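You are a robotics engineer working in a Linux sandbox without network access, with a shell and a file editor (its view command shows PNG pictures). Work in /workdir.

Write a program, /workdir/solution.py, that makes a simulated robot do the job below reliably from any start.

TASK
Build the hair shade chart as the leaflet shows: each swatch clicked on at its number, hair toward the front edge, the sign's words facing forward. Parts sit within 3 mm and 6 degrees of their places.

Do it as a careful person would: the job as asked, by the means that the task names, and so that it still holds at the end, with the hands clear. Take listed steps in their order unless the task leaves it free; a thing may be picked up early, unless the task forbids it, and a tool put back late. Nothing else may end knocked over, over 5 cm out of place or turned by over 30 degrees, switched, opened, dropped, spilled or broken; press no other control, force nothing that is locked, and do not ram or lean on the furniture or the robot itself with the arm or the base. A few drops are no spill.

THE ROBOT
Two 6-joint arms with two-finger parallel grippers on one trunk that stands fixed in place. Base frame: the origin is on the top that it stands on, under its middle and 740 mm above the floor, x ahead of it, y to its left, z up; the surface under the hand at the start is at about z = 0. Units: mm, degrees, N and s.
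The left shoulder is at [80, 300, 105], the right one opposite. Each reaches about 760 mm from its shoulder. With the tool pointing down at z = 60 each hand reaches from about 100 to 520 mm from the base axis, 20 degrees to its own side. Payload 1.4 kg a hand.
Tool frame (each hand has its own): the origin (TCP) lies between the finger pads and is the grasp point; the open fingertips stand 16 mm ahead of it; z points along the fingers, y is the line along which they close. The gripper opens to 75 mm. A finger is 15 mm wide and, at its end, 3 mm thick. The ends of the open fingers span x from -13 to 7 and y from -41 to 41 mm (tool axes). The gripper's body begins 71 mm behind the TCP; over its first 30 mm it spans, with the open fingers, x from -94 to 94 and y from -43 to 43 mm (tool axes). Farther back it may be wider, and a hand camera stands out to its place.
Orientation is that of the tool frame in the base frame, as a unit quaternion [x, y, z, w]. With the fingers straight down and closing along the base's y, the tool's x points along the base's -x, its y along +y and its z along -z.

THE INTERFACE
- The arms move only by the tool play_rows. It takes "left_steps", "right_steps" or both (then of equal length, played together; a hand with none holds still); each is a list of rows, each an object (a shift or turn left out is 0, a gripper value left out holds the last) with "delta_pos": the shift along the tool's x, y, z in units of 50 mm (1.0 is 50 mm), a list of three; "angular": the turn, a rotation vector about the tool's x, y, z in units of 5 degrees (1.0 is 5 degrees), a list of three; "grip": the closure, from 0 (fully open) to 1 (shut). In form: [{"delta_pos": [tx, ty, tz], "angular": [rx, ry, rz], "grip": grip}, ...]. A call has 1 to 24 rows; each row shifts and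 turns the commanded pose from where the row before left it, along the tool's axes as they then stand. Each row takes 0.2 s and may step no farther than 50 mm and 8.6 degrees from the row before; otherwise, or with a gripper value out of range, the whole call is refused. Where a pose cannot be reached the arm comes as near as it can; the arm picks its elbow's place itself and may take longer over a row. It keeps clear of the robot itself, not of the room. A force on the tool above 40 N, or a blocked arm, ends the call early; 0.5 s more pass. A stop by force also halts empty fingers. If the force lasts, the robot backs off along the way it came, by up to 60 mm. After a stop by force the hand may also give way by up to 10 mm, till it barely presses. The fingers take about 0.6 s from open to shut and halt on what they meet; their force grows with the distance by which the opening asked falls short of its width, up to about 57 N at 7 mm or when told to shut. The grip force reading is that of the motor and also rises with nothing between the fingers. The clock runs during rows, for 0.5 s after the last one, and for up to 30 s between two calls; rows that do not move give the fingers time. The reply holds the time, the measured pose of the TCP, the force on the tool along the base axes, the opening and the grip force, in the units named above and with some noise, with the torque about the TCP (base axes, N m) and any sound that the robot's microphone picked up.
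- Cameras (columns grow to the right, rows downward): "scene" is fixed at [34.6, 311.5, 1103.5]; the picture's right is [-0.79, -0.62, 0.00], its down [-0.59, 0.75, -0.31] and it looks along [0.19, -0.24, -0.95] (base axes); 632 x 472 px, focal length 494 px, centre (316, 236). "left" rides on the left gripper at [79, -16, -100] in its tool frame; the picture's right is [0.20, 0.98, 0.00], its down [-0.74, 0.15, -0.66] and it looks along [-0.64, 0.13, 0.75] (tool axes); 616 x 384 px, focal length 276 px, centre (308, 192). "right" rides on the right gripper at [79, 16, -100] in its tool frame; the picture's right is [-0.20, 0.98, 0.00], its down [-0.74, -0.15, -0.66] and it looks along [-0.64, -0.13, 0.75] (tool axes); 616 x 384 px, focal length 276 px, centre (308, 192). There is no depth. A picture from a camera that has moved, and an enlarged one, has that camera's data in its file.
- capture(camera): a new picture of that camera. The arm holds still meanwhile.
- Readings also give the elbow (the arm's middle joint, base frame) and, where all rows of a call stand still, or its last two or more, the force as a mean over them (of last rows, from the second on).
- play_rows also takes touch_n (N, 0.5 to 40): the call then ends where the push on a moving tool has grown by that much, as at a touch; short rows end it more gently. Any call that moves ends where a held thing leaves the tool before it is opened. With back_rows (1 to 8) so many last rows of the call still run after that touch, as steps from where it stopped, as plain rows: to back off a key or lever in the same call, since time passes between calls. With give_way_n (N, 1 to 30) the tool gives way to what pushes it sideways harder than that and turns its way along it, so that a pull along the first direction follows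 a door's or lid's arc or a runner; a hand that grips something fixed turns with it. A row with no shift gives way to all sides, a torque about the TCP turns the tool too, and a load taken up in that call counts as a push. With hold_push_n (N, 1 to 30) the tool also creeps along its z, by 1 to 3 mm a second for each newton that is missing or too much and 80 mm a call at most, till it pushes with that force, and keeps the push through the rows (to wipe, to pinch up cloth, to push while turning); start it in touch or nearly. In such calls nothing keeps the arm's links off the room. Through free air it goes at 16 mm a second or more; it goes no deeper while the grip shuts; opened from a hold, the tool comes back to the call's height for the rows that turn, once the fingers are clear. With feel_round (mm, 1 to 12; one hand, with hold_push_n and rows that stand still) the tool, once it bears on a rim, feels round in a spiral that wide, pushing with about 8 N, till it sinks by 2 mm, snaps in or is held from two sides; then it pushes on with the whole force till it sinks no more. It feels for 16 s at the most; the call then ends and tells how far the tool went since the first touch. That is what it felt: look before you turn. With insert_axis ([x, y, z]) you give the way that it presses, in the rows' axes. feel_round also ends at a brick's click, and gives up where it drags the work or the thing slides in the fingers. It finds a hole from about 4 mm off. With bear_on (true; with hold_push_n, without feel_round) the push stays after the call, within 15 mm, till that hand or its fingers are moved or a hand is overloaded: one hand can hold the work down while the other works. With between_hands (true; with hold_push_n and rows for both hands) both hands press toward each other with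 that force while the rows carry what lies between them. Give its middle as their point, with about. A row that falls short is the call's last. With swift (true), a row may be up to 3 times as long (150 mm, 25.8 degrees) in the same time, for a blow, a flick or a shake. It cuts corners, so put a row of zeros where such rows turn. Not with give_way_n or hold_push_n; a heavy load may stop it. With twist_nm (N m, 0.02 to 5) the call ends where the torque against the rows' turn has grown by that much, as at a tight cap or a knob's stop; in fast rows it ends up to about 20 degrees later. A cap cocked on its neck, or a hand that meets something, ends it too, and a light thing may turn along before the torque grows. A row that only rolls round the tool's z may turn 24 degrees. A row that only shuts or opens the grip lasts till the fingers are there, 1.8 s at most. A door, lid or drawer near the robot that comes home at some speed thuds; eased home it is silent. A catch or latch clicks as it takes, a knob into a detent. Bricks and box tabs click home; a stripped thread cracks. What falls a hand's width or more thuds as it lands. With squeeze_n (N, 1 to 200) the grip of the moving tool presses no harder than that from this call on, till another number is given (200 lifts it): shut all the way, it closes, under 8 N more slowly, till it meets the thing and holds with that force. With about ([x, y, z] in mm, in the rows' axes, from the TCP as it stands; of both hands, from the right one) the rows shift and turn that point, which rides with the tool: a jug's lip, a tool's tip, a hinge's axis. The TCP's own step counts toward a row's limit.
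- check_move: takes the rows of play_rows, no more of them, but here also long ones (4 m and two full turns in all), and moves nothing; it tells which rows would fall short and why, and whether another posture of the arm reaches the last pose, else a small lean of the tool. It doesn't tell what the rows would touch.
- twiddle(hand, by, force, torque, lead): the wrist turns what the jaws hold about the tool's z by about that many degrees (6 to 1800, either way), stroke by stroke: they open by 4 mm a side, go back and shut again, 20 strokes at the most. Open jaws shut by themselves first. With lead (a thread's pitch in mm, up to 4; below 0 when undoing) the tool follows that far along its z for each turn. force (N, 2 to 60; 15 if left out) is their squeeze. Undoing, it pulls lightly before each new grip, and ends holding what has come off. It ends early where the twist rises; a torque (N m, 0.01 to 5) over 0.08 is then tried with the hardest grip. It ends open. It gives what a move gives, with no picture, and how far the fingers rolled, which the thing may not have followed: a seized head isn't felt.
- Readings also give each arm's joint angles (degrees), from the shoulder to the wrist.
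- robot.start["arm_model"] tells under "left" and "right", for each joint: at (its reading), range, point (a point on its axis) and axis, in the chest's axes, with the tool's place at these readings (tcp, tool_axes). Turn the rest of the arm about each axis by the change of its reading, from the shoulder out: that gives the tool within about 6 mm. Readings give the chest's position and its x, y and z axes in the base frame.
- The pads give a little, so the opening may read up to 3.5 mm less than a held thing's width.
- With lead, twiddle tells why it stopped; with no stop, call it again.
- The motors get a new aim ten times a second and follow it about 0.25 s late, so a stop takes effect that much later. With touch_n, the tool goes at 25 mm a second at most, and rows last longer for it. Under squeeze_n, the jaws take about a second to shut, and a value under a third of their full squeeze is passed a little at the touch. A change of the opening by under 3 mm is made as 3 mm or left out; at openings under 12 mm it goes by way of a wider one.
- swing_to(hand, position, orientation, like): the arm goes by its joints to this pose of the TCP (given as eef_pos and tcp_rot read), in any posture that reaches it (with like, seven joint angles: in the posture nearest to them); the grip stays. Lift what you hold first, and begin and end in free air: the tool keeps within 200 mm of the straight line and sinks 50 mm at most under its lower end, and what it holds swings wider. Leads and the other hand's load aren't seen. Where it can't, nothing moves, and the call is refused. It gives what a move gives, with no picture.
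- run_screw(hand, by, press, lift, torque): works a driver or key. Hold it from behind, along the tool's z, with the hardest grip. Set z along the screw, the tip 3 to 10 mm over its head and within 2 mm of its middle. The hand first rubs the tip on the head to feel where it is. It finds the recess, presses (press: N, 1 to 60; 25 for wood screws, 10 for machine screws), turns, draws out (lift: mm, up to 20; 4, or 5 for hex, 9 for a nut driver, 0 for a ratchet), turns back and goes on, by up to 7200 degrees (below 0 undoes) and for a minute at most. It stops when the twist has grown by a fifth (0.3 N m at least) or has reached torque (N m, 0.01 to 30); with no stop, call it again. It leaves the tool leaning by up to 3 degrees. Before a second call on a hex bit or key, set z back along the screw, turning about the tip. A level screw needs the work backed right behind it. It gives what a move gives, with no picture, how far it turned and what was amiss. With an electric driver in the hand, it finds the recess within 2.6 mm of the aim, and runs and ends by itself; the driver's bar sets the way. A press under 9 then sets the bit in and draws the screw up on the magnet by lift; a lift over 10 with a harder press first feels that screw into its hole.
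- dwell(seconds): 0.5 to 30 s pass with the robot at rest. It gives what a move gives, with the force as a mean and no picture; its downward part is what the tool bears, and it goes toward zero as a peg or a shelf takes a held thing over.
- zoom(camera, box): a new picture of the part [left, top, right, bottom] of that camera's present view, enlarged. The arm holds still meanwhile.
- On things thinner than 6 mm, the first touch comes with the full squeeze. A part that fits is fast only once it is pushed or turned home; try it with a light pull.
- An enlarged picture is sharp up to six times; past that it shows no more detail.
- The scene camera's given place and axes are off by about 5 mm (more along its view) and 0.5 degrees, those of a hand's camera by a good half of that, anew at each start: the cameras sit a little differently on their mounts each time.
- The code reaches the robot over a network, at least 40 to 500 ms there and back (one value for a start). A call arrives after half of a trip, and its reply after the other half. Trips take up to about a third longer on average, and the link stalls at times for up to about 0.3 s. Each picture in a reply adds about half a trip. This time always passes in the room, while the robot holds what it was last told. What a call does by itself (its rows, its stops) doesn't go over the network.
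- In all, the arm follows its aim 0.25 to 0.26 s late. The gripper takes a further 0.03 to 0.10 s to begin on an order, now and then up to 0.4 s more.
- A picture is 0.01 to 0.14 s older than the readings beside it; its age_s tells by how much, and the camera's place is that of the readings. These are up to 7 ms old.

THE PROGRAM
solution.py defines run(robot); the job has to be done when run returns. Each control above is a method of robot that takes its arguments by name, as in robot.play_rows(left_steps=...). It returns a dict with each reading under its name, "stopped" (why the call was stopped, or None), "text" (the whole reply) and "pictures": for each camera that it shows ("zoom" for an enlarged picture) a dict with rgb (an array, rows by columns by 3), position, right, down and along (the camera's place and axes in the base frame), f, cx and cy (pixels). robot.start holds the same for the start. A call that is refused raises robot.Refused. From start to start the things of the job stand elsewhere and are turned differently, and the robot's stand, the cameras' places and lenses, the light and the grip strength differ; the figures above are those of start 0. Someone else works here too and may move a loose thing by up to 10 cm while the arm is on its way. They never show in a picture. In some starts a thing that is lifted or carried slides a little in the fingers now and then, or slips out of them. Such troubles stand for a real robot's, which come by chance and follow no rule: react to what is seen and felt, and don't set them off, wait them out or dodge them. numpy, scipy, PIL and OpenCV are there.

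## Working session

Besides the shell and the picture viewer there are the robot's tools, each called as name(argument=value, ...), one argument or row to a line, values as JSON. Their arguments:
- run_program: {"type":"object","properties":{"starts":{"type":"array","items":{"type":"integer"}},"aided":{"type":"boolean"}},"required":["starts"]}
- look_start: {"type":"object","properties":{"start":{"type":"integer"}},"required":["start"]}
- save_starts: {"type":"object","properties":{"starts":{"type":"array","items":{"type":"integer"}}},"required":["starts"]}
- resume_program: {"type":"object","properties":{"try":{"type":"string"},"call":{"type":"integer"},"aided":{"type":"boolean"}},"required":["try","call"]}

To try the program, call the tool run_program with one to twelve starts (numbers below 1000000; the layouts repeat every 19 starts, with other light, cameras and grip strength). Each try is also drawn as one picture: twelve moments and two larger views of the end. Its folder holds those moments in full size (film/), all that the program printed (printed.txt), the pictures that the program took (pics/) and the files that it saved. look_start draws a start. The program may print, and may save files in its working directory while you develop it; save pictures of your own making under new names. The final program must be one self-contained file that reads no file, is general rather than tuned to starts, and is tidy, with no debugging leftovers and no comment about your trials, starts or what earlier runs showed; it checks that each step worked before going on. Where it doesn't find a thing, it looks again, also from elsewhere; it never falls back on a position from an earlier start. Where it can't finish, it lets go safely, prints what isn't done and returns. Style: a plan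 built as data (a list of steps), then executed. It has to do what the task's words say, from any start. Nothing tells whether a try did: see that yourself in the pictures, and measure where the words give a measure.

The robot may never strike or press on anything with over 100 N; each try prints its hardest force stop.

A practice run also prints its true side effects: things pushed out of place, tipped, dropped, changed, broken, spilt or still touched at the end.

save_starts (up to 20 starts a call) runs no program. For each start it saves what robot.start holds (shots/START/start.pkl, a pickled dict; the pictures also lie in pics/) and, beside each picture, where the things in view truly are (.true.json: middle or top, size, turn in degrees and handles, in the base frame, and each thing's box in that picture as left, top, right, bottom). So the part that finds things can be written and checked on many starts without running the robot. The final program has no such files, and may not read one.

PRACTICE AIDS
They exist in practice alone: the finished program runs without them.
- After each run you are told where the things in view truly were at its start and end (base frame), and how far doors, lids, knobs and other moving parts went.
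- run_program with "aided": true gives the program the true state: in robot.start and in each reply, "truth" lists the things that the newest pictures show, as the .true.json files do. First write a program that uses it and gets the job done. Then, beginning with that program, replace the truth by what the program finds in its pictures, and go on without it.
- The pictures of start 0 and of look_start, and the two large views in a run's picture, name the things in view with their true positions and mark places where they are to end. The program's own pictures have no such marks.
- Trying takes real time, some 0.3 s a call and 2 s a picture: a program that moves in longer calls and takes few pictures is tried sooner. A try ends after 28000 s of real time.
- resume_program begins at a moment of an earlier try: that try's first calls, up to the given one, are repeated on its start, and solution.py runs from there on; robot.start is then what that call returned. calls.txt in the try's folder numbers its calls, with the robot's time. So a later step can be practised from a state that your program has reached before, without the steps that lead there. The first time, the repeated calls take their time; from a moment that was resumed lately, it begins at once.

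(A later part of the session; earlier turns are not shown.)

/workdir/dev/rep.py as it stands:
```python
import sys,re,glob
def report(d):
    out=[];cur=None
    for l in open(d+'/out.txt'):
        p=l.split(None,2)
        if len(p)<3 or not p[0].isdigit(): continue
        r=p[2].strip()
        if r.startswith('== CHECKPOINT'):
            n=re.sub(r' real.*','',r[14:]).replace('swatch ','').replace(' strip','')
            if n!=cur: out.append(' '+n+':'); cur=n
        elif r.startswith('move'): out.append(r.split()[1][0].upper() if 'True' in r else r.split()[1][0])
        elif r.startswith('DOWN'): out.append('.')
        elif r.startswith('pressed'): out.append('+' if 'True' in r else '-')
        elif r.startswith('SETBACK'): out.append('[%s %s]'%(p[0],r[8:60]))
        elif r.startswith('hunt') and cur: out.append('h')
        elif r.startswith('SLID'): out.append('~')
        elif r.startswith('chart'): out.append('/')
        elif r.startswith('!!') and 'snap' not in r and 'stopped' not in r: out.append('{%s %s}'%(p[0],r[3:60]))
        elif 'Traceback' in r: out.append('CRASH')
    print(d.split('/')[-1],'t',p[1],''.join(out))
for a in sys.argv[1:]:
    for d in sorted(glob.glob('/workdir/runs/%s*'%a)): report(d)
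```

```bash
cd /workdir && cat src/h_eyes.py
```

```text
# ---------------------------------------------------------------- looking


def around(point, radius):
    return np.clip(point[:2] + radius * np.array([[-1], [1]]), *TABLE)


class Eyes:
    """Keeps the world up to date from the scene camera and the hands' cameras."""

    def __init__(self, link, arms, world):
        self.link, self.arms, self.world = link, arms, world
        self.levelling, self.scene = None, None

    def scene_view(self):
        """An enlarged picture of the table from the scene camera, with the arms masked."""
        view = self.link.view("scene", zoom=3)
        if self.levelling is not None:
            view.T = self.levelling @ view.T
        for arm in self.arms:
            arm.mask(view, arm.q)
        return view.around(grid(*TABLE.T, [0, 80]))

    def find(self, view, thing, area):
        """Looks for a better sighting of something that stands on the bare table."""
        seen = search(view, thing, area, Relief([]), self.world.shapes(self.world.parts), keep=15)
        note("  find", thing.name, seen.T[:3, 3], round(yaw_of(seen.T)), round(tilt_of(seen.T)), np.array([seen.paint, seen.edges, seen.shown, seen.evidence]))  #D
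        if seen.evidence > thing.evidence:
            thing.seen_at(seen)

    def find_base(self, view, area):
        base = self.world.base
        base.evidence = UNSEEN
        self.find(view, base, area)
        if base.evidence == UNSEEN:
            raise Setback("the base is not to be seen")

    def find_doubtful(self, view, area):
        """Looks for all that is in doubt: the trays first, since the parts lie on them."""
        world = self.world
        for tray, side in zip(world.trays, (330, -330)):
            place = app(world.base.T, (0, side, 0))
            if tray.evidence < 0 and area[0, 1] < place[1] < area[1, 1]:
                self.find(view, tray, around(place, 200))
        self.hunt(view, [part for part in world.parts if part in world.doubtful()], area)

    def hunt(self, view, parts, area):
        """Looks for better sightings of some parts. Each is masked for the rest of the search: the best first, the plain posts last."""
        world, floor, sightings = self.world, self.world.floor(), dict.fromkeys(parts)
        known = [part for part in world.parts if part not in parts and part.evidence >= 0]
        misleading = (Swatch, Post) if all(isinstance(part, Post) for part in parts) else (Swatch, Post, Sign, Leaflet)
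        view = view.without(world.shapes([thing for thing in [world.leaflet, *known] if isinstance(thing, misleading)]))
        while sightings:
            sightings = {part: seen or search(view, part, area, floor, world.shapes(known)) for part, seen in sightings.items()}
            part = max(sightings, key=lambda part: (not isinstance(part, Post), sightings[part].evidence))
            seen = sightings.pop(part)
            note("  hunt", part.name, seen.T[:3, 3], round(yaw_of(seen.T)), round(tilt_of(seen.T)), np.array([seen.paint, seen.edges, seen.marks, seen.evidence]))  #D
            if seen.evidence > part.evidence:
                part.clues = []
                part.seen_at(seen)
            if seen.evidence >= 0 and isinstance(part, misleading):
                view = view.without(world.shapes([part]))
                for other, rival in sightings.items():
                    if not view.shows(view.project(app(rival.T, other.shape.boxes.mean(2)))).all():
                        sightings[other] = None if gap(rival.T, seen.T)[0] < 100 else rival
        world.untangle()

    def review(self, view):
        """Refits the trays and loose parts of which a hand has a good view, and dismisses those that it doesn't show."""
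        world = self.world
        for thing in world.trays + world.loose():
            if thing.T is None or unit(view.T[:3, 3] - thing.T[:3, 3])[2] < 0.7 or view.shows(view.project(thing.core())).mean() < 0.6:
                continue
            standing = [part for part in world.parts if not isinstance(part, Strip) or thing in world.trays]
            seen = Sighting(view, thing, thing.T, (2, 2, 0, 0, 0, 1.5), world.shapes(standing, thing))
            note("  review", thing.name, seen.fit.twist, np.array([seen.paint, seen.edges, seen.marks, seen.shown]), thing.T[:3, 3])  #D
            if seen.score < 1 and seen.shown > 0.35:
                thing.dismiss()
            elif seen.evidence > thing.evidence:
                thing.seen_at(seen)

    def confirm(self, view, thing):
        """Whether the scene camera shows a thing, or shows it as well as before. A loose thing's pose follows if it has crept."""
        seen = Sighting(view, thing, thing.T, (2, 2, 0, 0, 0, 1.5), self.world.shapes(self.world.parts, thing))
        note("  confirm", thing.name, seen.fit.twist, np.array([seen.paint, seen.edges, seen.marks]))  #D
        (T, score), thing.glimpse = thing.glimpse, (thing.T, seen.score)
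        there = seen.score > (thing.proof_seated if thing.seated else thing.proof - 0.15)
        if there and not thing.seated and max(gap(seen.T, thing.T)) > 2.5:
            thing.T = seen.T
        return there or max(gap(T, thing.T)) < 5 and seen.score > score - 0.2

    def check_chart(self, view):
        """Follows the base if it has moved, and takes back the seats of parts that aren't seen in them."""
        world, base = self.world, self.world.base
        found = fit([view], world.shapes(world.chart()), base.T, (3, 3, 0, 0, 0, 1))
        note("  chart", found.twist, round(found.score, 2), found.count)  #D
        if found.score > 0.4:
            base.T = found.move @ base.T
        else:
            self.find_base(view, around(base.T[:3, 3], 130))
        for part in world.chart()[1:]:
            part.T = world.seat(part)
        for part in world.chart()[1:]:
            part.seated = self.confirm(view, part)

    def hideout(self, arm):
        """The joint angles at which an arm hides least of the table from the scene camera."""
        def hidden(q):
            view = View(self.link.robot.start["pictures"]["scene"])
            arm.mask(view, q)
            crowded = norm(arm.chain.fk(q)[:3, 3] - view.T[:3, 3]) < 300
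            return np.round(crowded - view.shows(view.project(grid(*np.linspace((170, -450), (550, 530), 25).T, [0]))).mean(), 2)

        return min(HIDEOUTS, key=hidden)

    def level(self, view):
        """Finds the base, and corrects the scene camera's height and tilt by its known size."""
        base, eye = self.world.base, shift(*view.T[:3, 3])
        self.find_base(view, TABLE)
        error = fit([view], [(base.shape, base.T)], eye, (40, 40, 4, 0.12, 0.12, 2), tries=0).twist * (0, 0, 1, 1, 1, 0)
        note("  level", error)  #D
        self.levelling = eye @ inv(eye @ from_twist(error))
        view.T = self.levelling @ view.T
        self.find_base(view, around(base.T[:3, 3], 130))
        self.find(view, self.world.leaflet, around(app(base.T, (265, 0, 0)), (40, 160)))

    def survey(self):
        """Finds everything from the scene camera."""
        world, view = self.world, self.scene_view()
        (self.level if self.levelling is None else self.check_chart)(view)
        for thing in world.trays + [part for part in world.loose() if not world.in_place(part)]:
            if thing.T is not None and not self.confirm(view, thing):
                thing.evidence = min(thing.evidence, -0.05)
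        self.find_doubtful(view, TABLE)
        self.scene = view.around(grid(*TABLE.T, [0]))
        snap("survey", self.scene, world.shapes())  #D

    def roughly_align(self, view, tool, doubt):
        """The tool's pose at which its camera's picture agrees best with the scene camera's."""
        rng = np.random.default_rng(0)
        uv = rng.uniform(20, view.size - 20, (1500, 2))
        P = view.onto(uv[view.shows(uv)], 10)
        P[:, 2] = self.world.relief().under(P)
        P = P[(P[:, 2] < 30) & ((P[:, :2] > TABLE[0]) & (P[:, :2] < TABLE[1])).all(1) & self.scene.shows(self.scene.project(P))]
        root = np.linalg.cholesky(doubt)

        def misses(x, known, seen):
            uv = view.project(app(tool @ inv(from_twist(root @ x)) @ inv(tool), P))
            seen = view.colours(uv, seen)
            return np.r_[((seen - seen.mean(0)) / seen.std() - (known - known.mean(0)) / known.std()).ravel(), x]

        def slopes(x, *pair):
            return np.array([misses(x + d, *pair) - misses(x - d, *pair) for d in 0.03 * np.eye(6)]).T / 0.06

        seeds = [np.zeros(6), *rng.normal(size=(300, 6))]
        for blur in (8, 4, 2):
            known, seen = (cv2.GaussianBlur(v.soft, (0, 0), blur * v.f / np.median(norm(P - v.T[:3, 3]))) for v in (self.scene, view))
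            pair = self.scene.colours(self.scene.project(P), known), seen
            seeds = sorted(seeds, key=lambda x: np.abs(misses(x, *pair)).sum())[:blur // 2]
            seeds = [least_squares(misses, x, slopes, args=pair, loss="cauchy", f_scale=0.4, max_nfev=15).x for x in seeds]
        note("  rough", root @ seeds[0])  #D
        return tool @ from_twist(root @ seeds[0])

    def look(self, arm, at_chart=False):
        """Takes a picture with a hand's camera, and learns from known things in it where the hand truly is."""
        arm.fix = np.eye(4)
        view, tool, doubt = arm.view(), arm.tool, arm.correction.doubt(arm.q)
        sigma = np.sqrt(np.diag(doubt)) + (0.8, 0.8, 0.8, 0.2, 0.2, 0.2)
        rough = norm(sigma[:3]) > 9 or norm(sigma[3:]) > 2.5
        if rough:
            tool = self.roughly_align(view, tool, doubt)
            view.T, sigma = tool @ arm.mount, np.minimum(sigma, (3, 3, 3, 0.8, 0.8, 0.8))
        behind = view.without([(arm.held.shape, tool @ arm.hold)] if arm.held else [], 3)
        landmarks = self.world.chart() if at_chart else self.world.things
        others = self.world.shapes([part for part in self.world.parts if part not in landmarks], arm.held)
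        for widen in (1, 2.5):
            found = fit([behind], self.world.shapes(landmarks, arm.held), tool, widen * sigma, others, int(600 * widen ** 2), 3)
            note("  look", arm.hand, at_chart, found.twist, "sigma", widen * sigma, round(found.score, 2), found.count)  #D
            view.placed = found.score > (0.45 if rough else 0.3) + 1 / np.sqrt(found.count + 1)
            if view.placed:
                tool = inv(found.move) @ tool
                arm.correction.learn(arm.q, tool, found.cov)
                arm.fix = inv(arm.correction.tool(arm.q)) @ tool
                break
        view.T = arm.tool @ arm.mount
        return view

    def examine(self, view, thing):
        """Refines a loose thing's pose from a hand's view, or finds it nearby. It may prove to be another of its kind."""
        world, floor, believed = self.world, self.world.floor(), thing.T
        record("lying", self, view, thing)  #D
        outline = app(believed, thing.shape.corners)
        sink, lean = (0.8, 1) if np.ptp(np.r_[floor.under(outline), floor.under(outline, 4)]) < 1 else (2.5, 3)
        sigma, others = np.array([2.5, 2.5, sink, lean, lean, 2.5]), world.shapes([world.base] + world.parts, thing)
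        thing.evidence = UNSEEN
        for widen, sharp in ((1, 0.56), (2.2, 0.7)):
            seen = Sighting(view, thing, believed, widen * sigma, others, tries=int(1000 * widen))
            note("  lying", thing.name, seen.fit.twist, np.array([seen.paint, seen.edges, seen.marks]))  #D
            if seen.edges + 0.25 * seen.evidence > sharp:
                kin = [part for part in world.loose() if type(part) is type(thing)]
                likest = max(kin, key=lambda part: sum(seen.looks_like(part)) + 0.15 * (part is thing))
                likest.seen_at(seen)
                likest.evidence = 0
                break
        else:
            thing.dismiss()
        snap("lying", view, world.shapes(without=thing), [(thing.shape, seen.T)])  #D
        if thing.small and (thing.evidence < 0 or gap(believed, seen.T)[0] > 5):
            self.hunt(view, [thing], around(believed[:3, 3], 130))
        if thing.evidence == UNSEEN:
            thing.lose()
        if thing.evidence < 0:
            raise Setback("it is not where it seemed to be")

    def in_hand(self, view, arm):
        """Refines how the held thing sits between the fingers, where it may have slid."""
        thing, tool = arm.held, arm.tool
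        record("held", self, view, thing, arm)  #D
        T, axes = tool @ arm.first_hold, tool @ shift(*PINCH)
        seen = Sighting(view, thing, T, (1.5, 0.5, 1, 0.4, 1, 0.4), axes=axes)
        note("  in hand", thing.name, seen.fit.twist, np.array([seen.paint, seen.edges, seen.marks]))  #D
        if seen.edges < 0.62:
            slid = Sighting(view, thing, T, (5, 0.5, 5, 0.5, 12, 0.5), axes=axes, tries=1500)
            note("  slid?", thing.name, slid.fit.twist, np.array([slid.paint, slid.edges, slid.marks]))  #D
            if slid.score > seen.score + 0.15:
                seen, arm.first_hold = slid, inv(tool) @ slid.T
                note("  SLID")  #D
        snap("held", view, self.world.shapes(without=thing), [(thing.shape, seen.T)])  #D
        if seen.edges < 0.35:
            raise Setback("it is not seen between the fingers")
        arm.hold = inv(tool) @ seen.T
        spy(arm, "held")  #D
```

```bash
cd /workdir && cat src/i_job.py; cat mk.sh dev/wrap.py dev/x1.py
```

```text
# ---------------------------------------------------------------- the job

LOOKOUTS = np.array([(30, -10, 75, 80, 90, 90), (50, 25, 75, 70, 100, -50), (45, 5, 100, 62, 90, 30),
                     (0, -25, 90, 80, 90, 90), (-15, 5, 60, 80, 90, 90)], float)
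PRESS_FORCES, MOST_MOVES, MOST_SETBACKS = (24, 33), 14, 4


class Builder:
    def __init__(self, robot, parts):
        self.link, self.world = Link(robot), World(parts)
        self.arms = [Arm(self.link, hand) for hand in ("left", "right")]
        self.eyes = Eyes(self.link, self.arms, self.world)
        self.stale = self.upset = False

    # Moving about

    def sweep(self, arm, goal, width=None):
        """Moves an arm to some joint angles, over whatever is in the way."""
        arm.anchor()
        arm.fix = np.eye(4)
        corners = route(arm, goal, self.world.relief(arm.held), width or arm.width)
        arm.play([*arm.paced(corners, 0.7 if arm.held else 1), goal], width)

    def clear_away(self, but=None):
        for arm in self.arms:
            if arm is not but and arm.q[0] > REST[0] + 5:
                self.sweep(arm, REST)

    def travel(self, arm, T, width=None):
        self.clear_away(but=arm)
        arm.fix = np.eye(4)
        self.sweep(arm, arm.angles(T), width)

    # Looking

    def survey(self):
        """Swings both arms out of the scene camera's sight and finds everything."""
        aside = np.r_[-90, REST[1:]]
        for arm in self.arms:
            self.sweep(arm, aside)
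            arm.play(arm.paced([self.eyes.hideout(arm)], 1))
        try:
            self.eyes.survey()
        finally:
            for arm in self.arms:
                arm.play(arm.paced([aside, REST], 1))
                arm.anchored = None
        self.stale = False

    def look_around(self, wanted):
        """Looks from the hands, from one lookout after the other, for as long as more is wanted."""
        for arm, q in itertools.product(reversed(self.arms), LOOKOUTS):
            if wanted():
                self.clear_away(but=arm)
                self.sweep(arm, q, 75)
                view = self.eyes.look(arm)
                snap("cal", view, self.world.shapes())  #D
                if view.placed:
                    self.eyes.review(view)
                if view.placed and self.world.doubtful() and view.T[2, 3] > 300:
                    self.eyes.find_doubtful(arm.view(zoom=1.875), around(view.T[:3, 3], 340))

    def get_ready(self):
        """Finds everything. Looking from all lookouts also teaches where the hands truly are."""
        self.survey()
        self.look_around(lambda: True)
        self.look_around(self.world.doubtful)
        sign = self.world.parts[-1]
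        if sign.T is not None:
            self.world.fixtures.append((HOLDER, shift(z=-sign.T[2, 3]) @ sign.T))

    def sight(self, arm):
        """Where the held part is over the chart, by a fresh picture."""
        view = self.eyes.look(arm, at_chart=True)
        if not view.placed:
            raise Setback("the chart is not where it was")
        self.eyes.in_hand(view, arm)

    # Handling a part

    def approach(self, thing, move):
        """Hovers over a thing and tells whether it lies as the move expects."""
        expected, tool = thing.T, thing.T @ move.grip
        self.travel(move.arm, shift(z=headroom(thing, thing.T, tool)) @ tool, max(move.width + 13, 45))
        self.eyes.examine(self.eyes.look(move.arm), thing)
        return max(gap(expected, thing.T)) < 8

    def pick(self, thing, move):
        arm, T = move.arm, thing.T @ move.grip
        T[2, 3] += max(0, 3.2 - self.world.relief(thing).clearance(app(T, finger_points(move.width + 2)), 0))
        arm.settle(shift(z=headroom(thing, thing.T, T) - 10) @ T, T, width=move.width + 13)
        if gap(arm.tool, T)[0] > 2:
            arm.settle(T)
        arm.grip(0)
        note("  width", arm.width)  #D
        if not max(move.width - 5.5, 1.5) < arm.width < move.width + 2:
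            raise Setback("the fingers missed it")
        hold, pinch, axis = inv(arm.tool) @ thing.T, app(move.grip, PINCH), np.abs(move.grip[:3, 1]).argmax()
        squared = rotv(np.cross(hold[:3, axis] * np.sign(hold[1, axis]), (0, 1, 0))) @ hold[:3, :3]
        arm.hold = arm.first_hold = pose(squared, app(hold, pinch) * (1, 0, 1) - squared @ pinch)
        arm.held, arm.taken_at = thing, thing.T @ thing.put_back
        thing.clicked = False
        spy(arm, "grip")  #D
        arm.glide(shift(z=HOVER) @ arm.tool)

    def let_go(self, arm, rest=None):
        """Opens the fingers with the arm relaxed, and lifts them clear. The part comes to lie as high and level as its rest."""
        thing, rise = arm.held, HOVER
        if thing:
            thing.T, arm.held = arm.tool @ arm.hold, None
            if rest is not None:
                thing.T = pose(rest[:3, :3], np.r_[thing.T[:2, 3], rest[2, 3]])
            rise = headroom(thing, thing.T, arm.tool)
        arm.play([arm.q] * 3, min(arm.width + 13, 75))
        arm.glide(shift(z=rise) @ arm.tool)

    def put_down(self, thing, move):
        arm = move.arm
        self.travel(arm, shift(z=20) @ move.target @ inv(arm.hold))
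        self.eyes.in_hand(self.eyes.look(arm), arm)
        arm.play(arm.straight([shift(z=z) @ move.target @ inv(arm.hold) for z in (12, -2)], 0.2))
        self.let_go(arm, move.target)

    def enter(self, arm, entry):
        """Leads the held part through one stage of its way in, again and again till it has gone in."""
        def probes(T):
            return app(arm.tool @ arm.hold, entry.probes) - app(T, entry.probes)

        for nudge in entry.nudges:
            way = self.world.base.T @ shift(*nudge) @ entry.poses
            lifted, aim = shift(z=max(0, -probes(way[0])[:, 2].min())) @ arm.tool, way[0] @ inv(arm.hold)
            arm.settle(lifted, shift(-entry.in_front) @ aim, aim)
            self.sight(arm)
            for _ in range(4):
                note("  aim", nudge, probes(way[0]))  #D
                if probes(way[0])[:, 2].min() > 4:
                    arm.glide(shift(-entry.in_front, 0, 3) @ arm.tool)
                    arm.glide(shift(-entry.in_front) @ way[0] @ inv(arm.hold))
                elif (np.abs(probes(way[0])[:, :2]) < entry.within).all():
                    break
                arm.settle(way[0] @ inv(arm.hold))
            way = way @ inv(arm.hold)
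            arm.play([*arm.straight(way[1:], 0.1), *arm.shaken(arm.angles(way[-1]))[2:]])
            note("  DOWN", probes(self.world.seat(arm.held)), arm.reading("wrist_force"))  #D
            if probes(self.world.seat(arm.held))[:, 2].max() < entry.under:
                return
        raise Setback("it does not go in")

    def insert(self, thing, move):
        arm = move.arm
        self.travel(arm, self.world.way_in(thing)[0] @ inv(arm.hold))
        self.sight(arm)
        for entry in thing.entries:
            self.enter(arm, entry)
        self.let_go(arm)
        thing.T = move.target
        self.eyes.examine(self.eyes.look(arm, at_chart=True), thing)
        note("  RESULT", thing.name, to_twist(inv(move.target) @ thing.T))  #D

    def press_home(self, thing, move):
        """Presses on a swatch's clip with the shut fingertips till it is heard to click."""
        arm, R = move.arm, (self.world.seat(thing) @ move.grip)[:3, :3]
        tip, top = np.array([1 - np.clip(30 * R[2, 0], -3, 3), 0, 16]), app(self.world.seat(thing), (0, 0, thing.shape.hi[2]))
        above, touching, clear = (pose(R, top + (0, 0, z) - R @ tip) for z in (5, -2.5, 18))
        for force in PRESS_FORCES:
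            arm.settle(above, width=0)
            pressing = arm.angles(touching) + np.outer([0.15, 0.4, 0.7, 0.92, 1, 1, 0.7, 0.35, 0.1], arm.push(np.array([0, 0, -force]), top))
            arm.play([*arm.straight([touching], 0.1), *pressing, *map(arm.angles, (touching, above, clear))])
            note("  pressed", force, thing.clicked)  #D
            if thing.clicked:
                return

    def take_back(self, arm):
        """Returns what a hand still holds to where it was taken. Tried for a second time, it leaves that undone."""
        thing, origin, arm.taken_at = arm.held, arm.taken_at, None
        arm.grip(0)
        if arm.width < 1.5:
            arm.held = None
            thing.lose()
        elif origin is not None:
            arm.glide(shift(z=max(0, 95 - app(arm.tool @ arm.hold, thing.shape.corners)[:, 2].min())) @ arm.tool)
            self.travel(arm, shift(z=HOVER) @ origin @ inv(arm.hold))
            arm.glide(origin @ inv(arm.hold), 0.15)
            self.let_go(arm, origin)

    def recover(self):
        """After a setback, brings both hands into free air and empty."""
        for arm in self.arms if self.upset else ():
            arm.anchor()
            if arm.held:
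                self.take_back(arm)
            if arm.held or self.world.relief().clearance(app(arm.tool, finger_points(arm.width)), 10) < 5:
                self.let_go(arm)
        self.upset = False

    def choose_move(self, thing):
        checkpoint(self, thing.name)  #D
        if thing.T is None or self.stale:
            self.survey()
            self.look_around(lambda: thing.evidence < 0)
        if thing.T is None:
            raise Setback("it is not to be seen")
        move = clearing_move(self.world, self.arms, thing) or onward_move(self.world, self.arms, thing)
        if move is None:
            raise Setback("no hand can take it")
        note(" move", move.arm.hand, round(move.cost, 2), move.final, "ASIDE " + move.thing.name if move.thing is not thing else "", move.target[:3, 3], round(yaw_of(move.target)), round(tilt_of(move.target)), "grip", move.grip[:3, 2], app(move.grip, PINCH))  #D
        return move

    def make(self, thing, move):
        if not self.approach(thing, move):
            return
        if not self.world.in_place(thing) or thing.stuck and not thing.clicked:
            self.pick(thing, move)
            (self.insert if move.final else self.put_down)(thing, move)
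        if self.world.in_place(thing):
            if thing.clicks and not thing.clicked:
                self.press_home(thing, move)
            thing.T, thing.stuck = self.world.seat(thing), thing.clicks and not thing.clicked
            thing.seated = not thing.stuck

    def advance(self, thing):
        """Takes a part one move nearer to its seat. Till it is through, the move counts as one that went wrong."""
        self.recover()
        move = self.choose_move(thing)
        self.link.work = move.thing
        move.thing.blunders.append(move)
        self.make(move.thing, move)
        move.thing.blunders.pop()

    def attempt(self, action, *arguments):
        try:
            action(*arguments)
            return True
        except Setback as trouble:
            print("Setback:", trouble)
            note("SETBACK", trouble)  #D
            self.upset = self.stale = True
            return False

    def fit(self, thing):
        """Makes move after move, and starts afresh after setbacks, till a part is in its seat."""
        setbacks = 0
        for _ in range(MOST_MOVES):
            if thing.seated or setbacks == MOST_SETBACKS:
                return
            setbacks += not self.attempt(self.advance, thing)

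    def carry_out(self, step):
        """Fits a step's parts, looks the whole chart over, and sees again to whatever is not found in its seat."""
        if all(part.seated for part in step.needs) and not all(part.seated for part in step.parts):
            for part in step.parts:
                self.fit(part)
            fitted = self.world.chart()[1:]
            self.recover()
            self.survey()
            for part in fitted:
                self.fit(part)

    def finish(self):
        """Leaves both hands empty and clear."""
        for action in (self.recover, self.recover, self.clear_away):
            self.attempt(action)


Step = collections.namedtuple("Step", "parts needs")


def make_plan():
    """The leaflet's steps in their order: the parts to fit, and those that must be in place for it."""
    strips, posts = {row: Strip(row) for row in CHART}, [Post("left post", 1), Post("right post", -1)]
    return [Step(list(strips.values()), needs=[]),
            *(Step([Swatch(row, column) for column in range(len(COLUMNS))], needs=[strips[row]]) for row in CHART),
            Step(posts, needs=[]),
            Step([Sign("sign")], needs=posts)]


def run(robot):
    plan = make_plan()
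    builder = Builder(robot, [part for step in plan for part in step.parts])
    builder.plan = plan  #D
    if any(builder.attempt(builder.get_ready) for _ in range(2)):
        for step in plan * 2:
            builder.attempt(builder.carry_out, step)
    builder.finish()
    undone = [part.name for part in builder.world.loose()]
    print("Not done: " + ", ".join(undone) if undone else "The shade chart is built.")
    checkpoint(builder, "end")  #D
#!/bin/bash
# dev build: mk.sh tail.py
cd /workdir; cat src/*.py dev/wrap.py dev/$1 > solution.py; python -m py_compile solution.py


# ---- development harness
import os, pickle, time, traceback, glob, io
np.set_printoptions(precision=2, suppress=True, linewidth=200)
_S = dict(n=0, t=0, t0=time.time(), out=None)
def note(*a):
    if _S['out'] is None: _S['out'] = open('out.txt', 'w')
    _S['out'].write('%d %.0f ' % (_S['n'], _S['t']) + ' '.join(' '.join(str(x).split()) if isinstance(x, np.ndarray) else str(x) for x in a) + '\n'); _S['out'].flush()
def called(name, arguments, reply):
    _S['n'] += 1; _S['t'] = reply.get('t', _S['t'])
    extra = {k: v for k, v in reply.items() if not k.startswith(('left', 'right', 'chest', 'stopped in', 'stops so')) and k not in ('t', 'text', 'pictures') and v}
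    if extra and (name not in ('capture', 'zoom') or 'heard' in extra): note('   !!', extra)
    if name in ('capture', 'zoom'):
        os.makedirs('my', exist_ok=True); k = 'zoom' if name == 'zoom' else arguments['camera']; p = reply['pictures'][k]; f = 'my/%04d_%s' % (_S['n'], k)
        cv2.imwrite(f + '.png', np.ascontiguousarray(np.asarray(p['rgb'], np.uint8)[:, :, ::-1]), [cv2.IMWRITE_PNG_COMPRESSION, 1])
        __import__('json').dump({a: np.asarray(b).tolist() for a, b in p.items() if a != 'rgb'}, open(f + '.json', 'w'))
    if _S['n'] == 1: pickle.dump(_S['robot'].start, open('start.pkl', 'wb'))
    with open('log.pkl', 'ab') as f: pickle.dump((_S['n'], name, arguments, {k: v for k, v in reply.items() if k != 'pictures'}), f)
def snap(tag, v, parts, more=()):
    im = v.rgb.copy()
    for ps, bl, col in ((parts, more, (0, 255, 0)), (more, (), (255, 0, 255))):
        if ps:
            uv = v.project(v.outline(ps, bl)[0])
            for u in uv[v.shows(uv)]: cv2.circle(im, tuple(int(x) for x in np.rint(u * 16)), 8, col, -1, cv2.LINE_AA, 4)
    cv2.imwrite('s%04d_%s.jpg' % (_S['n'], tag), im[:, :, ::-1])
def record(kind, eyes, view, thing, arm=None):
    with open('sights.pkl', 'ab') as f: pickle.dump(dict(kind=kind, n=_S['n'], VT=view.T, covered=cv2.imencode('.png', view.covered)[1], name=thing.name, world={t.name: (t.T, t.seated) for t in eyes.world.things}, tool=arm and arm.tool, first=arm and arm.first_hold), f)
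def spy(arm, tag):
    if _S.get('spy'):
        Q = app(inv(arm.mount), PINCH + (0, 0, 6)); c = np.round(Q[:2] / Q[2] * 276 + (308, 192)); arm.link.call('zoom', camera=arm.hand, box=np.r_[c - (102.5, 64), c + (102.5, 64)].tolist())
        with open('spy.pkl', 'ab') as f: pickle.dump(dict(tag=tag, n=_S['n'], name=arm.held.name, hand=arm.hand, mount=arm.mount, tool=arm.tool, hold=arm.hold, first=arm.first_hold, width=arm.width), f)
class _P(pickle.Pickler):
    def persistent_id(s, o):
        if o is _S.get('robot', _S): return 'robot'
        if isinstance(o, type) and globals().get(o.__name__) is o and o.__name__ != 'Rotation': return o.__name__
class _U(pickle.Unpickler):
    def persistent_load(s, k): return _S.get('robot') if k == 'robot' else globals()[k]
def checkpoint(b, tag):
    note('== CHECKPOINT', tag, 'real %.0f cpu %.0f rss %d' % (time.time() - _S['t0'], time.process_time(), __import__('resource').getrusage(0).ru_maxrss/1024))
    sc = b.eyes.scene
    if sc is not None and not os.path.exists('scene.pkl'):
        c = copy.copy(sc); c.soft = None; c._edge_maps = None; c._likeness = {}; c.rgb = cv2.imencode('.jpg', sc.rgb, [1, 97])[1]; _P(open('scene.pkl', 'wb')).dump(c)
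    b.eyes.scene = None
    kept = [t.clues for t in b.world.things]
    for t in b.world.things:
        if t.seated or not isinstance(t, Post): t.clues = []
        for v, _ in t.clues: v._edge_maps = None; v._likeness = {}
    with open('c%04d.pkl' % _S['n'], 'wb') as f: _P(f).dump(b)
    b.eyes.scene = sc
    for t, c in zip(b.world.things, kept): t.clues = c
def restore(d, n):
    b = _U(open('%s/c%04d.pkl' % (d, n), 'rb')).load()
    c = b.eyes.scene = _U(open(d + '/scene.pkl', 'rb')).load(); c.rgb = cv2.imdecode(c.rgb, 1); c.soft = cv2.GaussianBlur(c.rgb.astype(np.float32), (0, 0), 0.7)
    return b
cv2.setNumThreads(1)
_run = run
def run(robot):
    _S['robot']=robot
    try: _run(robot)
    except Exception: note(traceback.format_exc()); raise
```

```bash
cd /workdir && python dev/rep.py 023; cat dev/lib.py; cat dev/x2.py dev/x3.py dev/x5.py; cat dev/ed.py
```

```text
023_start101 t 1383  natural:L. warm:L. fashion:L./ 1.0:rL.+ 4.0:R..+ 7.0:R....+ 10.0:R.+/ 5.6:R..+ 6.4:rR.[272 it is out of reach]/L+ 8.3:R.+ 9.5:R.+/ V2:Rh[347 it is not where it seemed to be]/hR.+ B1:R.+ T3:L.+ S1:R.+/ left post:rL. right post:R~........[509 it does not go in]/R~./ sign:R..../ end:
023_start102 t 1563  natural:L. warm:L. fashion:L./ 1.0:rrL. 4.0:rL.+ 7.0:R.+ 10.0:R..+/ natural:L 5.6:R.+ 6.4:R.+ 8.3:R.+ 9.5:R..+/ V2:rLhL.+ B1:R.+ T3:R.+ S1:R.+/ left post:L. right post:rrrR./ sign:R..............~[645 the hand is held up]/h[670 no hand can take it]/[688 no hand can take it]/[706 no hand can take it]/[724 no hand can take it]/[742 no hand can take it]/[760 no hand can take it]/[778 no hand can take it]/ end:
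023_start105 t 1242  natural:L. warm:L. fashion:L./ 1.0:rL.+ 4.0:R.+ 7.0:R.+ 10.0:R.+/ 5.6:R.+ 6.4:r[216 the hand is held up]/r[244 stopped in row 21 (right hand): the force on the too]/r[275 stopped in row 6 (right hand): the held thing left t]/hrR.+ 8.3:R.+ 9.5:R..+/ V2:rR.+ B1:R.+ T3:R.+ S1:R.+/ left post:rL. right post:rrR./ sign:R[554 stopped in row 5 (right hand): the held thing left t]/hR......../ end:
023_start106 t 1091  natural:L. warm:L. fashion:L./hhhhhhhhhhh 1.0:R.+ 4.0:R.+ 7.0:R.+ 10.0:R.+/hhhhhhh 1.0:L 4.0:L 7.0:L 10.0:R 5.6:R.+ 6.4:R.+ 8.3:R.+ 9.5:R.+/hhhh 5.6:L 6.4:L 8.3:L 9.5:L V2:rR.+ B1:R.+ T3:L.+ S1:R./ V2:L B1:L T3:L S1:L left post:rL. right post:R./ sign:R.../ 10.0:R end:
023_start112 t 1154  natural:L[44 it is not where it seemed to be]/hL. warm:L. fashion:L./ 1.0:rL..+ 4.0:R.+ 7.0:R.+ 10.0:R.+/ 5.6:R.+ 6.4:rR.+ 8.3:R.+ 9.5:R.+/ V2:rR.+ B1:R..+ T3:R.+ S1:R.+/ left post:rL. right post:rhrrR./ sign:R..../ end:
023_start60 t 1629  natural:L[45 stopped in row 7 (left hand): the held thing left th]/hhL[65 it is not where it seemed to be]/hhhhhhhhhhhL. warm:L. fashion:L[159 stopped in row 5 (left hand): the held thing left th]/hL./ 1.0:rL.+ 4.0:R.+ 7.0:R.+ 10.0:R.+/ natural:R 5.6:L.+ 6.4:rR.+ 8.3:R.+ 9.5:R.+/ V2:rL.+ B1:R.+ T3:L.+ S1:R.+/ left post:r[490 stopped in row 22 (right hand): the held thing left ]/hrL. right post:R./ sign:R............[619 it does not go in]/R......../ end:
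import glob, json, pickle, time, sys, os
for _f in sorted(glob.glob('/workdir/src/*.py')): exec(compile(open(_f).read(),_f,'exec'))
exec(open('/workdir/dev/wrap.py').read())
def note(*a): print(*a)
_snap=snap
def snap(*a): pass
def called(*a): pass
def make_parts(): return [p for s in make_plan() for p in s.parts]
def record(*a): pass
def loadpic(f):
    f=f[:-4] if f.endswith('.png') else f
    p=json.load(open(f+'.json')); p={k:np.array(v) if isinstance(v,list) else v for k,v in p.items()}
    p['rgb']=cv2.imread(f+'.png')[:,:,::-1].copy(); return p
def save(im,n='a'): cv2.imwrite(f'/workdir/v/{n}.png',np.ascontiguousarray(im[:,:,::-1]) if im.ndim==3 else im)
def tile(ims,cols):
    h=max(i.shape[0] for i in ims); w=max(i.shape[1] for i in ims)
    M=np.zeros((h*((len(ims)+cols-1)//cols),w*cols,3),np.uint8)
    for k,i in enumerate(ims): M[k//cols*h:k//cols*h+i.shape[0],k%cols*w:k%cols*w+i.shape[1]]=i if i.ndim==3 else i[...,None]
    return M
def draw(v,parts,blockers=(),s=1,im=None,col=(0,255,0),text=None):
    if im is None:
        im=v.rgb.copy(); im[v.covered>0]=im[v.covered>0]//2+np.array([40,0,0],np.uint8)
        im=cv2.resize(im,None,fx=s,fy=s,interpolation=cv2.INTER_CUBIC if s>1 else cv2.INTER_AREA)
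    if parts:
        P,D=v.outline(parts,blockers); uv=v.project(P)
        for u in uv[v.shows(uv)]: cv2.circle(im,tuple(int(x) for x in np.rint(((u+.5)*s-.5)*16)),12,col,-1,cv2.LINE_AA,4)
    if text: cv2.putText(im,text,(3,12),0,.45,(255,255,0))
    return im
def rect(v,F,xr,yr,s):
    X,Y=np.meshgrid(np.arange(xr[1],xr[0],-1/s),np.arange(yr[1],yr[0],-1/s),indexing='ij')
    return v.colours(v.project(app(F,np.stack([X,Y,0*X],-1)))).astype(np.uint8)
def runpics(run):
    """(call, name, kw, readings, picture file) for each picture of a run that saved log.pkl"""
    d=glob.glob(f'/workdir/runs/{run:03d}_*')[0]
    log=pickle.load(open(d+'/log.pkl','rb'))
    fs=sorted([f for f in glob.glob(d+'/pics/*.png') if not os.path.basename(f).startswith('000_')],key=lambda f:int(os.path.basename(f).split('_')[0]))
    out=[];last=None
    for n,name,kw,e in log:
        if 'left_eef_pos' in e: last=e
        if name in('capture','zoom') and len(out)<len(fs): out.append((n,name,kw,last,fs[len(out)]))
    return out,log
def readT(e,h): return pose(Rotation.from_quat(e[h+'_tcp_rot']).as_matrix(),e[h+'_eef_pos'])

def coverfingers(v,T,w):
    for s in(-1,1):
        P=np.array([(9,0,17),(-6,0,17),(9,4,17),(-6,4,17),(14,0,-65),(-65,0,-65),(18,26,-65),(-65,26,-65)],float)
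        P[:,1]=s*(P[:,1]+w/2); v.cover(app(T,P),3*v.f/130)
    v.cover(app(T,grid([-94,5],[-60,60],[-66,-80])),5)
def mosaic(s):
    fs=sorted(glob.glob(f'/workdir/runs/006_start{s}/pics/*zoom.png'))
    return stitch(loadpic(sorted(glob.glob(f'/workdir/runs/006_start{s}/pics/*scene.png'))[-1]),[loadpic(f) for f in fs],3)
SV=[0,1,2,6,7,9,12,14,16,17]
def truth(s):
    T={}
    for cam in ['scene','left','right']:
        for t in json.load(open(f'/workdir/shots/{s%19}/pics/000_{cam}.true.json'))['things']: T[(t['name'],tuple(t['centre']))]=t
    return list(T.values())
def calls(d):
    f=open(d+'/log.pkl','rb'); out=[]
    while True:
        try: out.append(pickle.load(f))
        except EOFError: return out
def pictures(d):
    fs=sorted(glob.glob(d+'/my/*.png'))
    out=[];last=None
    for n,name,kw,e in calls(d):
        if 'left_eef_pos' in e: last=e
        if name in('capture','zoom') and len(out)<len(fs): out.append((n,kw['camera'],last,fs[len(out)]))
    return out
def rundir(r,s): return '/workdir/runs/%03d_start%d'%(r,s)
class Replay:
    """Gives the recorded pictures in their order; a move sets the readings to those of the next picture."""
    class Refused(Exception): pass
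    def __init__(s,d,start,after=0):
        s.pics=[p for p in pictures(d) if p[0]>after]; s.start=pickle.load(open(d+'/start.pkl','rb')); s.n=0; s.moved=True
        if '021_' in d:
            k={}; out=[]
            for p in s.pics:
                if 'zoom' not in p[3]: k[p[1]]=k.get(p[1],0)+1
                if k[p[1]]<6: out.append(p)
            s.pics=out
    def __getattr__(s,name):
        def f(**kw):
            if name not in('capture','zoom'):
                while s.pics and 'zoom' in s.pics[0][3]: s.pics.pop(0)
                s.moved=True; return s.pics[0][2] if s.pics else s.e
            if name=='capture' and not s.moved: return dict(text='',pictures={kw['camera']:loadpic(s.file)})
            s.moved=False
            if name=='zoom' and not (s.pics and 'zoom' in s.pics[0][3]): return dict(text='',pictures={'zoom':loadpic(s.file)})
            s.n,c,s.e,file=s.pics.pop(0); s.file=file; assert c==kw['camera'],(s.n,c,kw)
            return dict(text='',pictures={'zoom' if name=='zoom' else c:loadpic(file)})
        return f
SURVEYS=[(21,s) for s in (20, 330033, 110011, 550055, 27, 69, 80, 87, 86, 47, 2, 16)]
OLD=[(16,s) for s in (20,330033,110011,23,550055,69,48,6006,8008,37,33,36)]+[(12,s) for s in (27,19,21,24,25,26)]+[(10,2)]
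def alltruth(s):
    T={}
    for k in os.listdir('/workdir/shots'):
        if int(k)%19==s%19:
            for cam in ['scene','left','right']:
                for t in json.load(open(f'/workdir/shots/{k}/pics/000_{cam}.true.json'))['things']: T[(t['name'],tuple(np.round(np.array(t['centre'])/4)))]=t
    return list(T.values())
def errors(w,s):
    """rigid offset of the world from the truth, and each thing's remaining error"""
    tr=alltruth(s); ts=[t for t in [w.base]+w.parts if t.T is not None]
    C=np.array([app(t.T,(t.shape.lo+t.shape.hi)/2 if not isinstance(t,Swatch) else (-19.3,0,8.5)) for t in ts]); key=lambda t:type(t).__name__.lower() if not isinstance(t,Sign) else 'chart sign'
    cand=[np.array([x['centre'] for x in tr if key(t) in x['name']]) for t in ts]
    M=shift(*(cand[0][0]-C[0])[:2])
    for _ in range(3):
        D=np.array([c[norm(c-p).argmin()] for c,p in zip(cand,app(M,C))]); ok=norm(D-app(M,C))<25
        a,b=C[ok]-C[ok].mean(0),D[ok]-D[ok].mean(0); R=Rz(np.degrees(np.angle(((b[:,0]+1j*b[:,1])*(a[:,0]-1j*a[:,1])).sum())))
        M=pose(R,(D[ok].mean(0)-R@C[ok].mean(0))*(1,1,0))
    w.M=M; return np.r_[(C[0]-app(M,C[0]))[:2],-yaw_of(M)],{t.name:e for t,e in zip(ts,app(M,C)-D)}
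def sights(r,s,kind=None,name=''):
    f=open(rundir(r,s)+'/sights.pkl','rb'); out=[]
    while True:
        try: x=pickle.load(f); out+=x if isinstance(x,list) else [x]
        except EOFError: break
    P={n:f for n,c,e,f in pictures(rundir(r,s))}
    for x in out: x['pic']=P[x['n']]; x['id']=(r,s,x['n'])
    return [x for x in out if kind in (None,x['kind']) and name in x['name']]
def sview(x):
    v=View(loadpic(x['pic'])); v.T=x['VT']; v.covered=cv2.imdecode(x['covered'],0); return v
def sworld(x):
    w=World(make_parts())
    for t in w.things: t.T,t.seated=x['world'][t.name]
    return w,[t for t in w.things if t.name==x['name']][0]
def run(robot):
    _S['robot']=robot; _S['n']=120
    try:
        b=restore('/workdir/runs/008_start3',120); b.link.state=robot.start
        arm,R=b.arms; thing=arm.held; seat=b.world.seat(thing)
        for p in b.world.parts:
            if p.seated: p.T=b.world.seat(p)
        # swing test
        r=b.link.call('check_move',right_steps=[{'delta_pos':[0,0,-0.2]},{'delta_pos':[-30,0,0]}]); note(r['text'])
        R.play(R.paced([REST+(3,2,-2,3,3,3)],1)); R.aim=REST+R.droop
        T=R.chain.fk(R.aim)
        r=b.link.call('swing_to',hand='right',position=list(T[:3,3]),orientation=list(Rotation.from_matrix(T[:3,:3]).as_quat()),like=list(np.insert(R.aim,2,0)))
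        note('swing',R.aim-R.q, r['text'][:80], r['text'][-200:])
        R.play(R.shaken(REST)); note('shaken',R.aim-R.q)
        q=np.array([-80,20,60,70,90,60.]); R.play([*R.paced([q],1)]); note('far',R.aim-R.q); R.play(R.shaken(q)); note('far shaken',R.aim-R.q)
        def miss(): return to_twist(inv(seat) @ arm.tool @ arm.hold)
        def over(x,y,h): return seat @ shift(x,y,h) @ inv(arm.hold)
        b.travel(arm, over(0,0,19)); b.eyes.in_hand(b.eyes.look(arm,b.world.chart()),arm); note('miss',miss())
        for x,y in ((0,1.3),(0,-1.3),(0,2.2),(0,-2.2),(0,3.2),(-1.3,0),(-2.2,0),(-3.2,0),(0,0)):
            arm.settle(over(x,y,11),0.5); b.eyes.look(arm,b.world.chart()); note('TRY',x,y,miss())
            m=miss(); arm.glide(over(x,y,-1),0.1); note('  down',miss(),arm.reading('wrist_force'))
            if x or y: arm.glide(over(x,y,12),0.2)
        b.eyes.look(arm,b.world.chart()); note('  seen',miss())
        b.let_go(arm); b.eyes.lying(b.eyes.look(arm,b.world.chart()),thing); note('RESULT',to_twist(inv(seat)@thing.T))
        tip=lambda h: pose(over(0,0,0)[:3,:3],app(seat,(0,0,17+h)))@shift(-1,0,-16)
        arm.grip(0); arm.settle(tip(4),1,2); arm.glide(tip(-2),0.1); note('touch',to_twist(inv(tip(0))@arm.tool),arm.reading('wrist_force'),arm.width)
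        for force in (10,14,18,22,28):
            q=arm.angles(tip(-1))+arm.push(np.array([0,0,-force]),app(arm.tool,(1,0,16)))
            arm.play(arm.paced([q],0.3)); note('press',force,to_twist(inv(tip(0))@arm.tool),arm.reading('wrist_force'),arm.reading('wrist_torque'))
        snap('press',arm.view(),b.world.shapes())
        arm.play(arm.paced([arm.angles(tip(0)),arm.angles(tip(15))],0.3)); arm.grip(45)
        b.eyes.lying(b.eyes.look(arm,b.world.chart()),thing); note('RESULT',to_twist(inv(seat)@thing.T))
    except Exception: note(traceback.format_exc())
def run(robot):
    _S['robot']=robot
    try:
        plan=make_plan(); b=Builder(robot,[p for s in plan for p in s.parts]); b.plan=plan
        globals()['stitch']=lambda whole,tiles,scale: whole
        b.eyes.survey=b.eyes.scene_view; b.survey()
        for arm, q in itertools.product(reversed(b.arms), LOOKOUTS):
            b.clear_away(but=arm); b.sweep(arm, q, 75); arm.view(zoom=1.875)
    except Exception: note(traceback.format_exc())
    raise SystemError
import re
def run(robot):
    _S['robot']=robot
    b=Builder(robot,[p for s in make_plan() for p in s.parts]); out=[]
    for arm in b.arms: arm.anchor(); arm.play(arm.paced([REST],1))
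    arm=b.arms[1]; ch=arm.chain
    home=np.array([55,30,60,80,90,55.]); arm.play(arm.paced([home],1))
    for x in (180,195,210,225,240):
        for y in (60,100,140,170,200,230):
            row=[]
            for lean in (-15,0,15,30):
                R=Ry(-lean)@DOWN; top=np.array([x,y,37.]); T=pose(R,top-R@(1,0,16)); q=ch.ik(T)
                wrench=np.r_[np.array([0,0,-1])@R, np.degrees(1)**-1*np.cross(top-T[:3,3],[0,0,-1])@R]
                lead=np.degrees(ch.jacobian(q).T@wrench)/STIFFNESS
                Q=np.vstack([np.linspace(arm.aim,ch.ik(shift(z=60)@T),7),ch.ik(shift(z=20)@T),q+np.outer(np.arange(0,40,3),lead)])
                P=ch.fk(Q); rows=[{"delta_pos": list(v[:3] / 50), "angular": list(v[3:] / 5)} for v in map(to_twist, inv(P[:-1]) @ P[1:])]
                r=robot.check_move(right_steps=rows); m=re.search(r'\(row (\d+): ([^;]*)',r['text'])
                row.append('%d: q0 %.0f %s'%(lean,q[0],'ok' if not m else '%d N %s'%(3*(int(m.group(1))-8),m.group(2)[-9:])))
            note(x,y,' | '.join(row))
    raise RuntimeError('experiment over')
def sub(f,*pairs):
    p='/workdir/'+(f if '/' in f else 'src/'+f+'.py'); s=open(p).read()
    for a,b in zip(pairs[::2],pairs[1::2]):
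        if isinstance(a,tuple):
            assert s.count(a[0])==1,(s.count(a[0]),a[0]); i=s.index(a[0]); j=s.index(a[1],i) if a[1] else len(s); s=s[:i]+b+s[j:]
        else:
            assert s.count(a)==1,(s.count(a),a); s=s.replace(a,b)
    open(p,'w').write(s)
```

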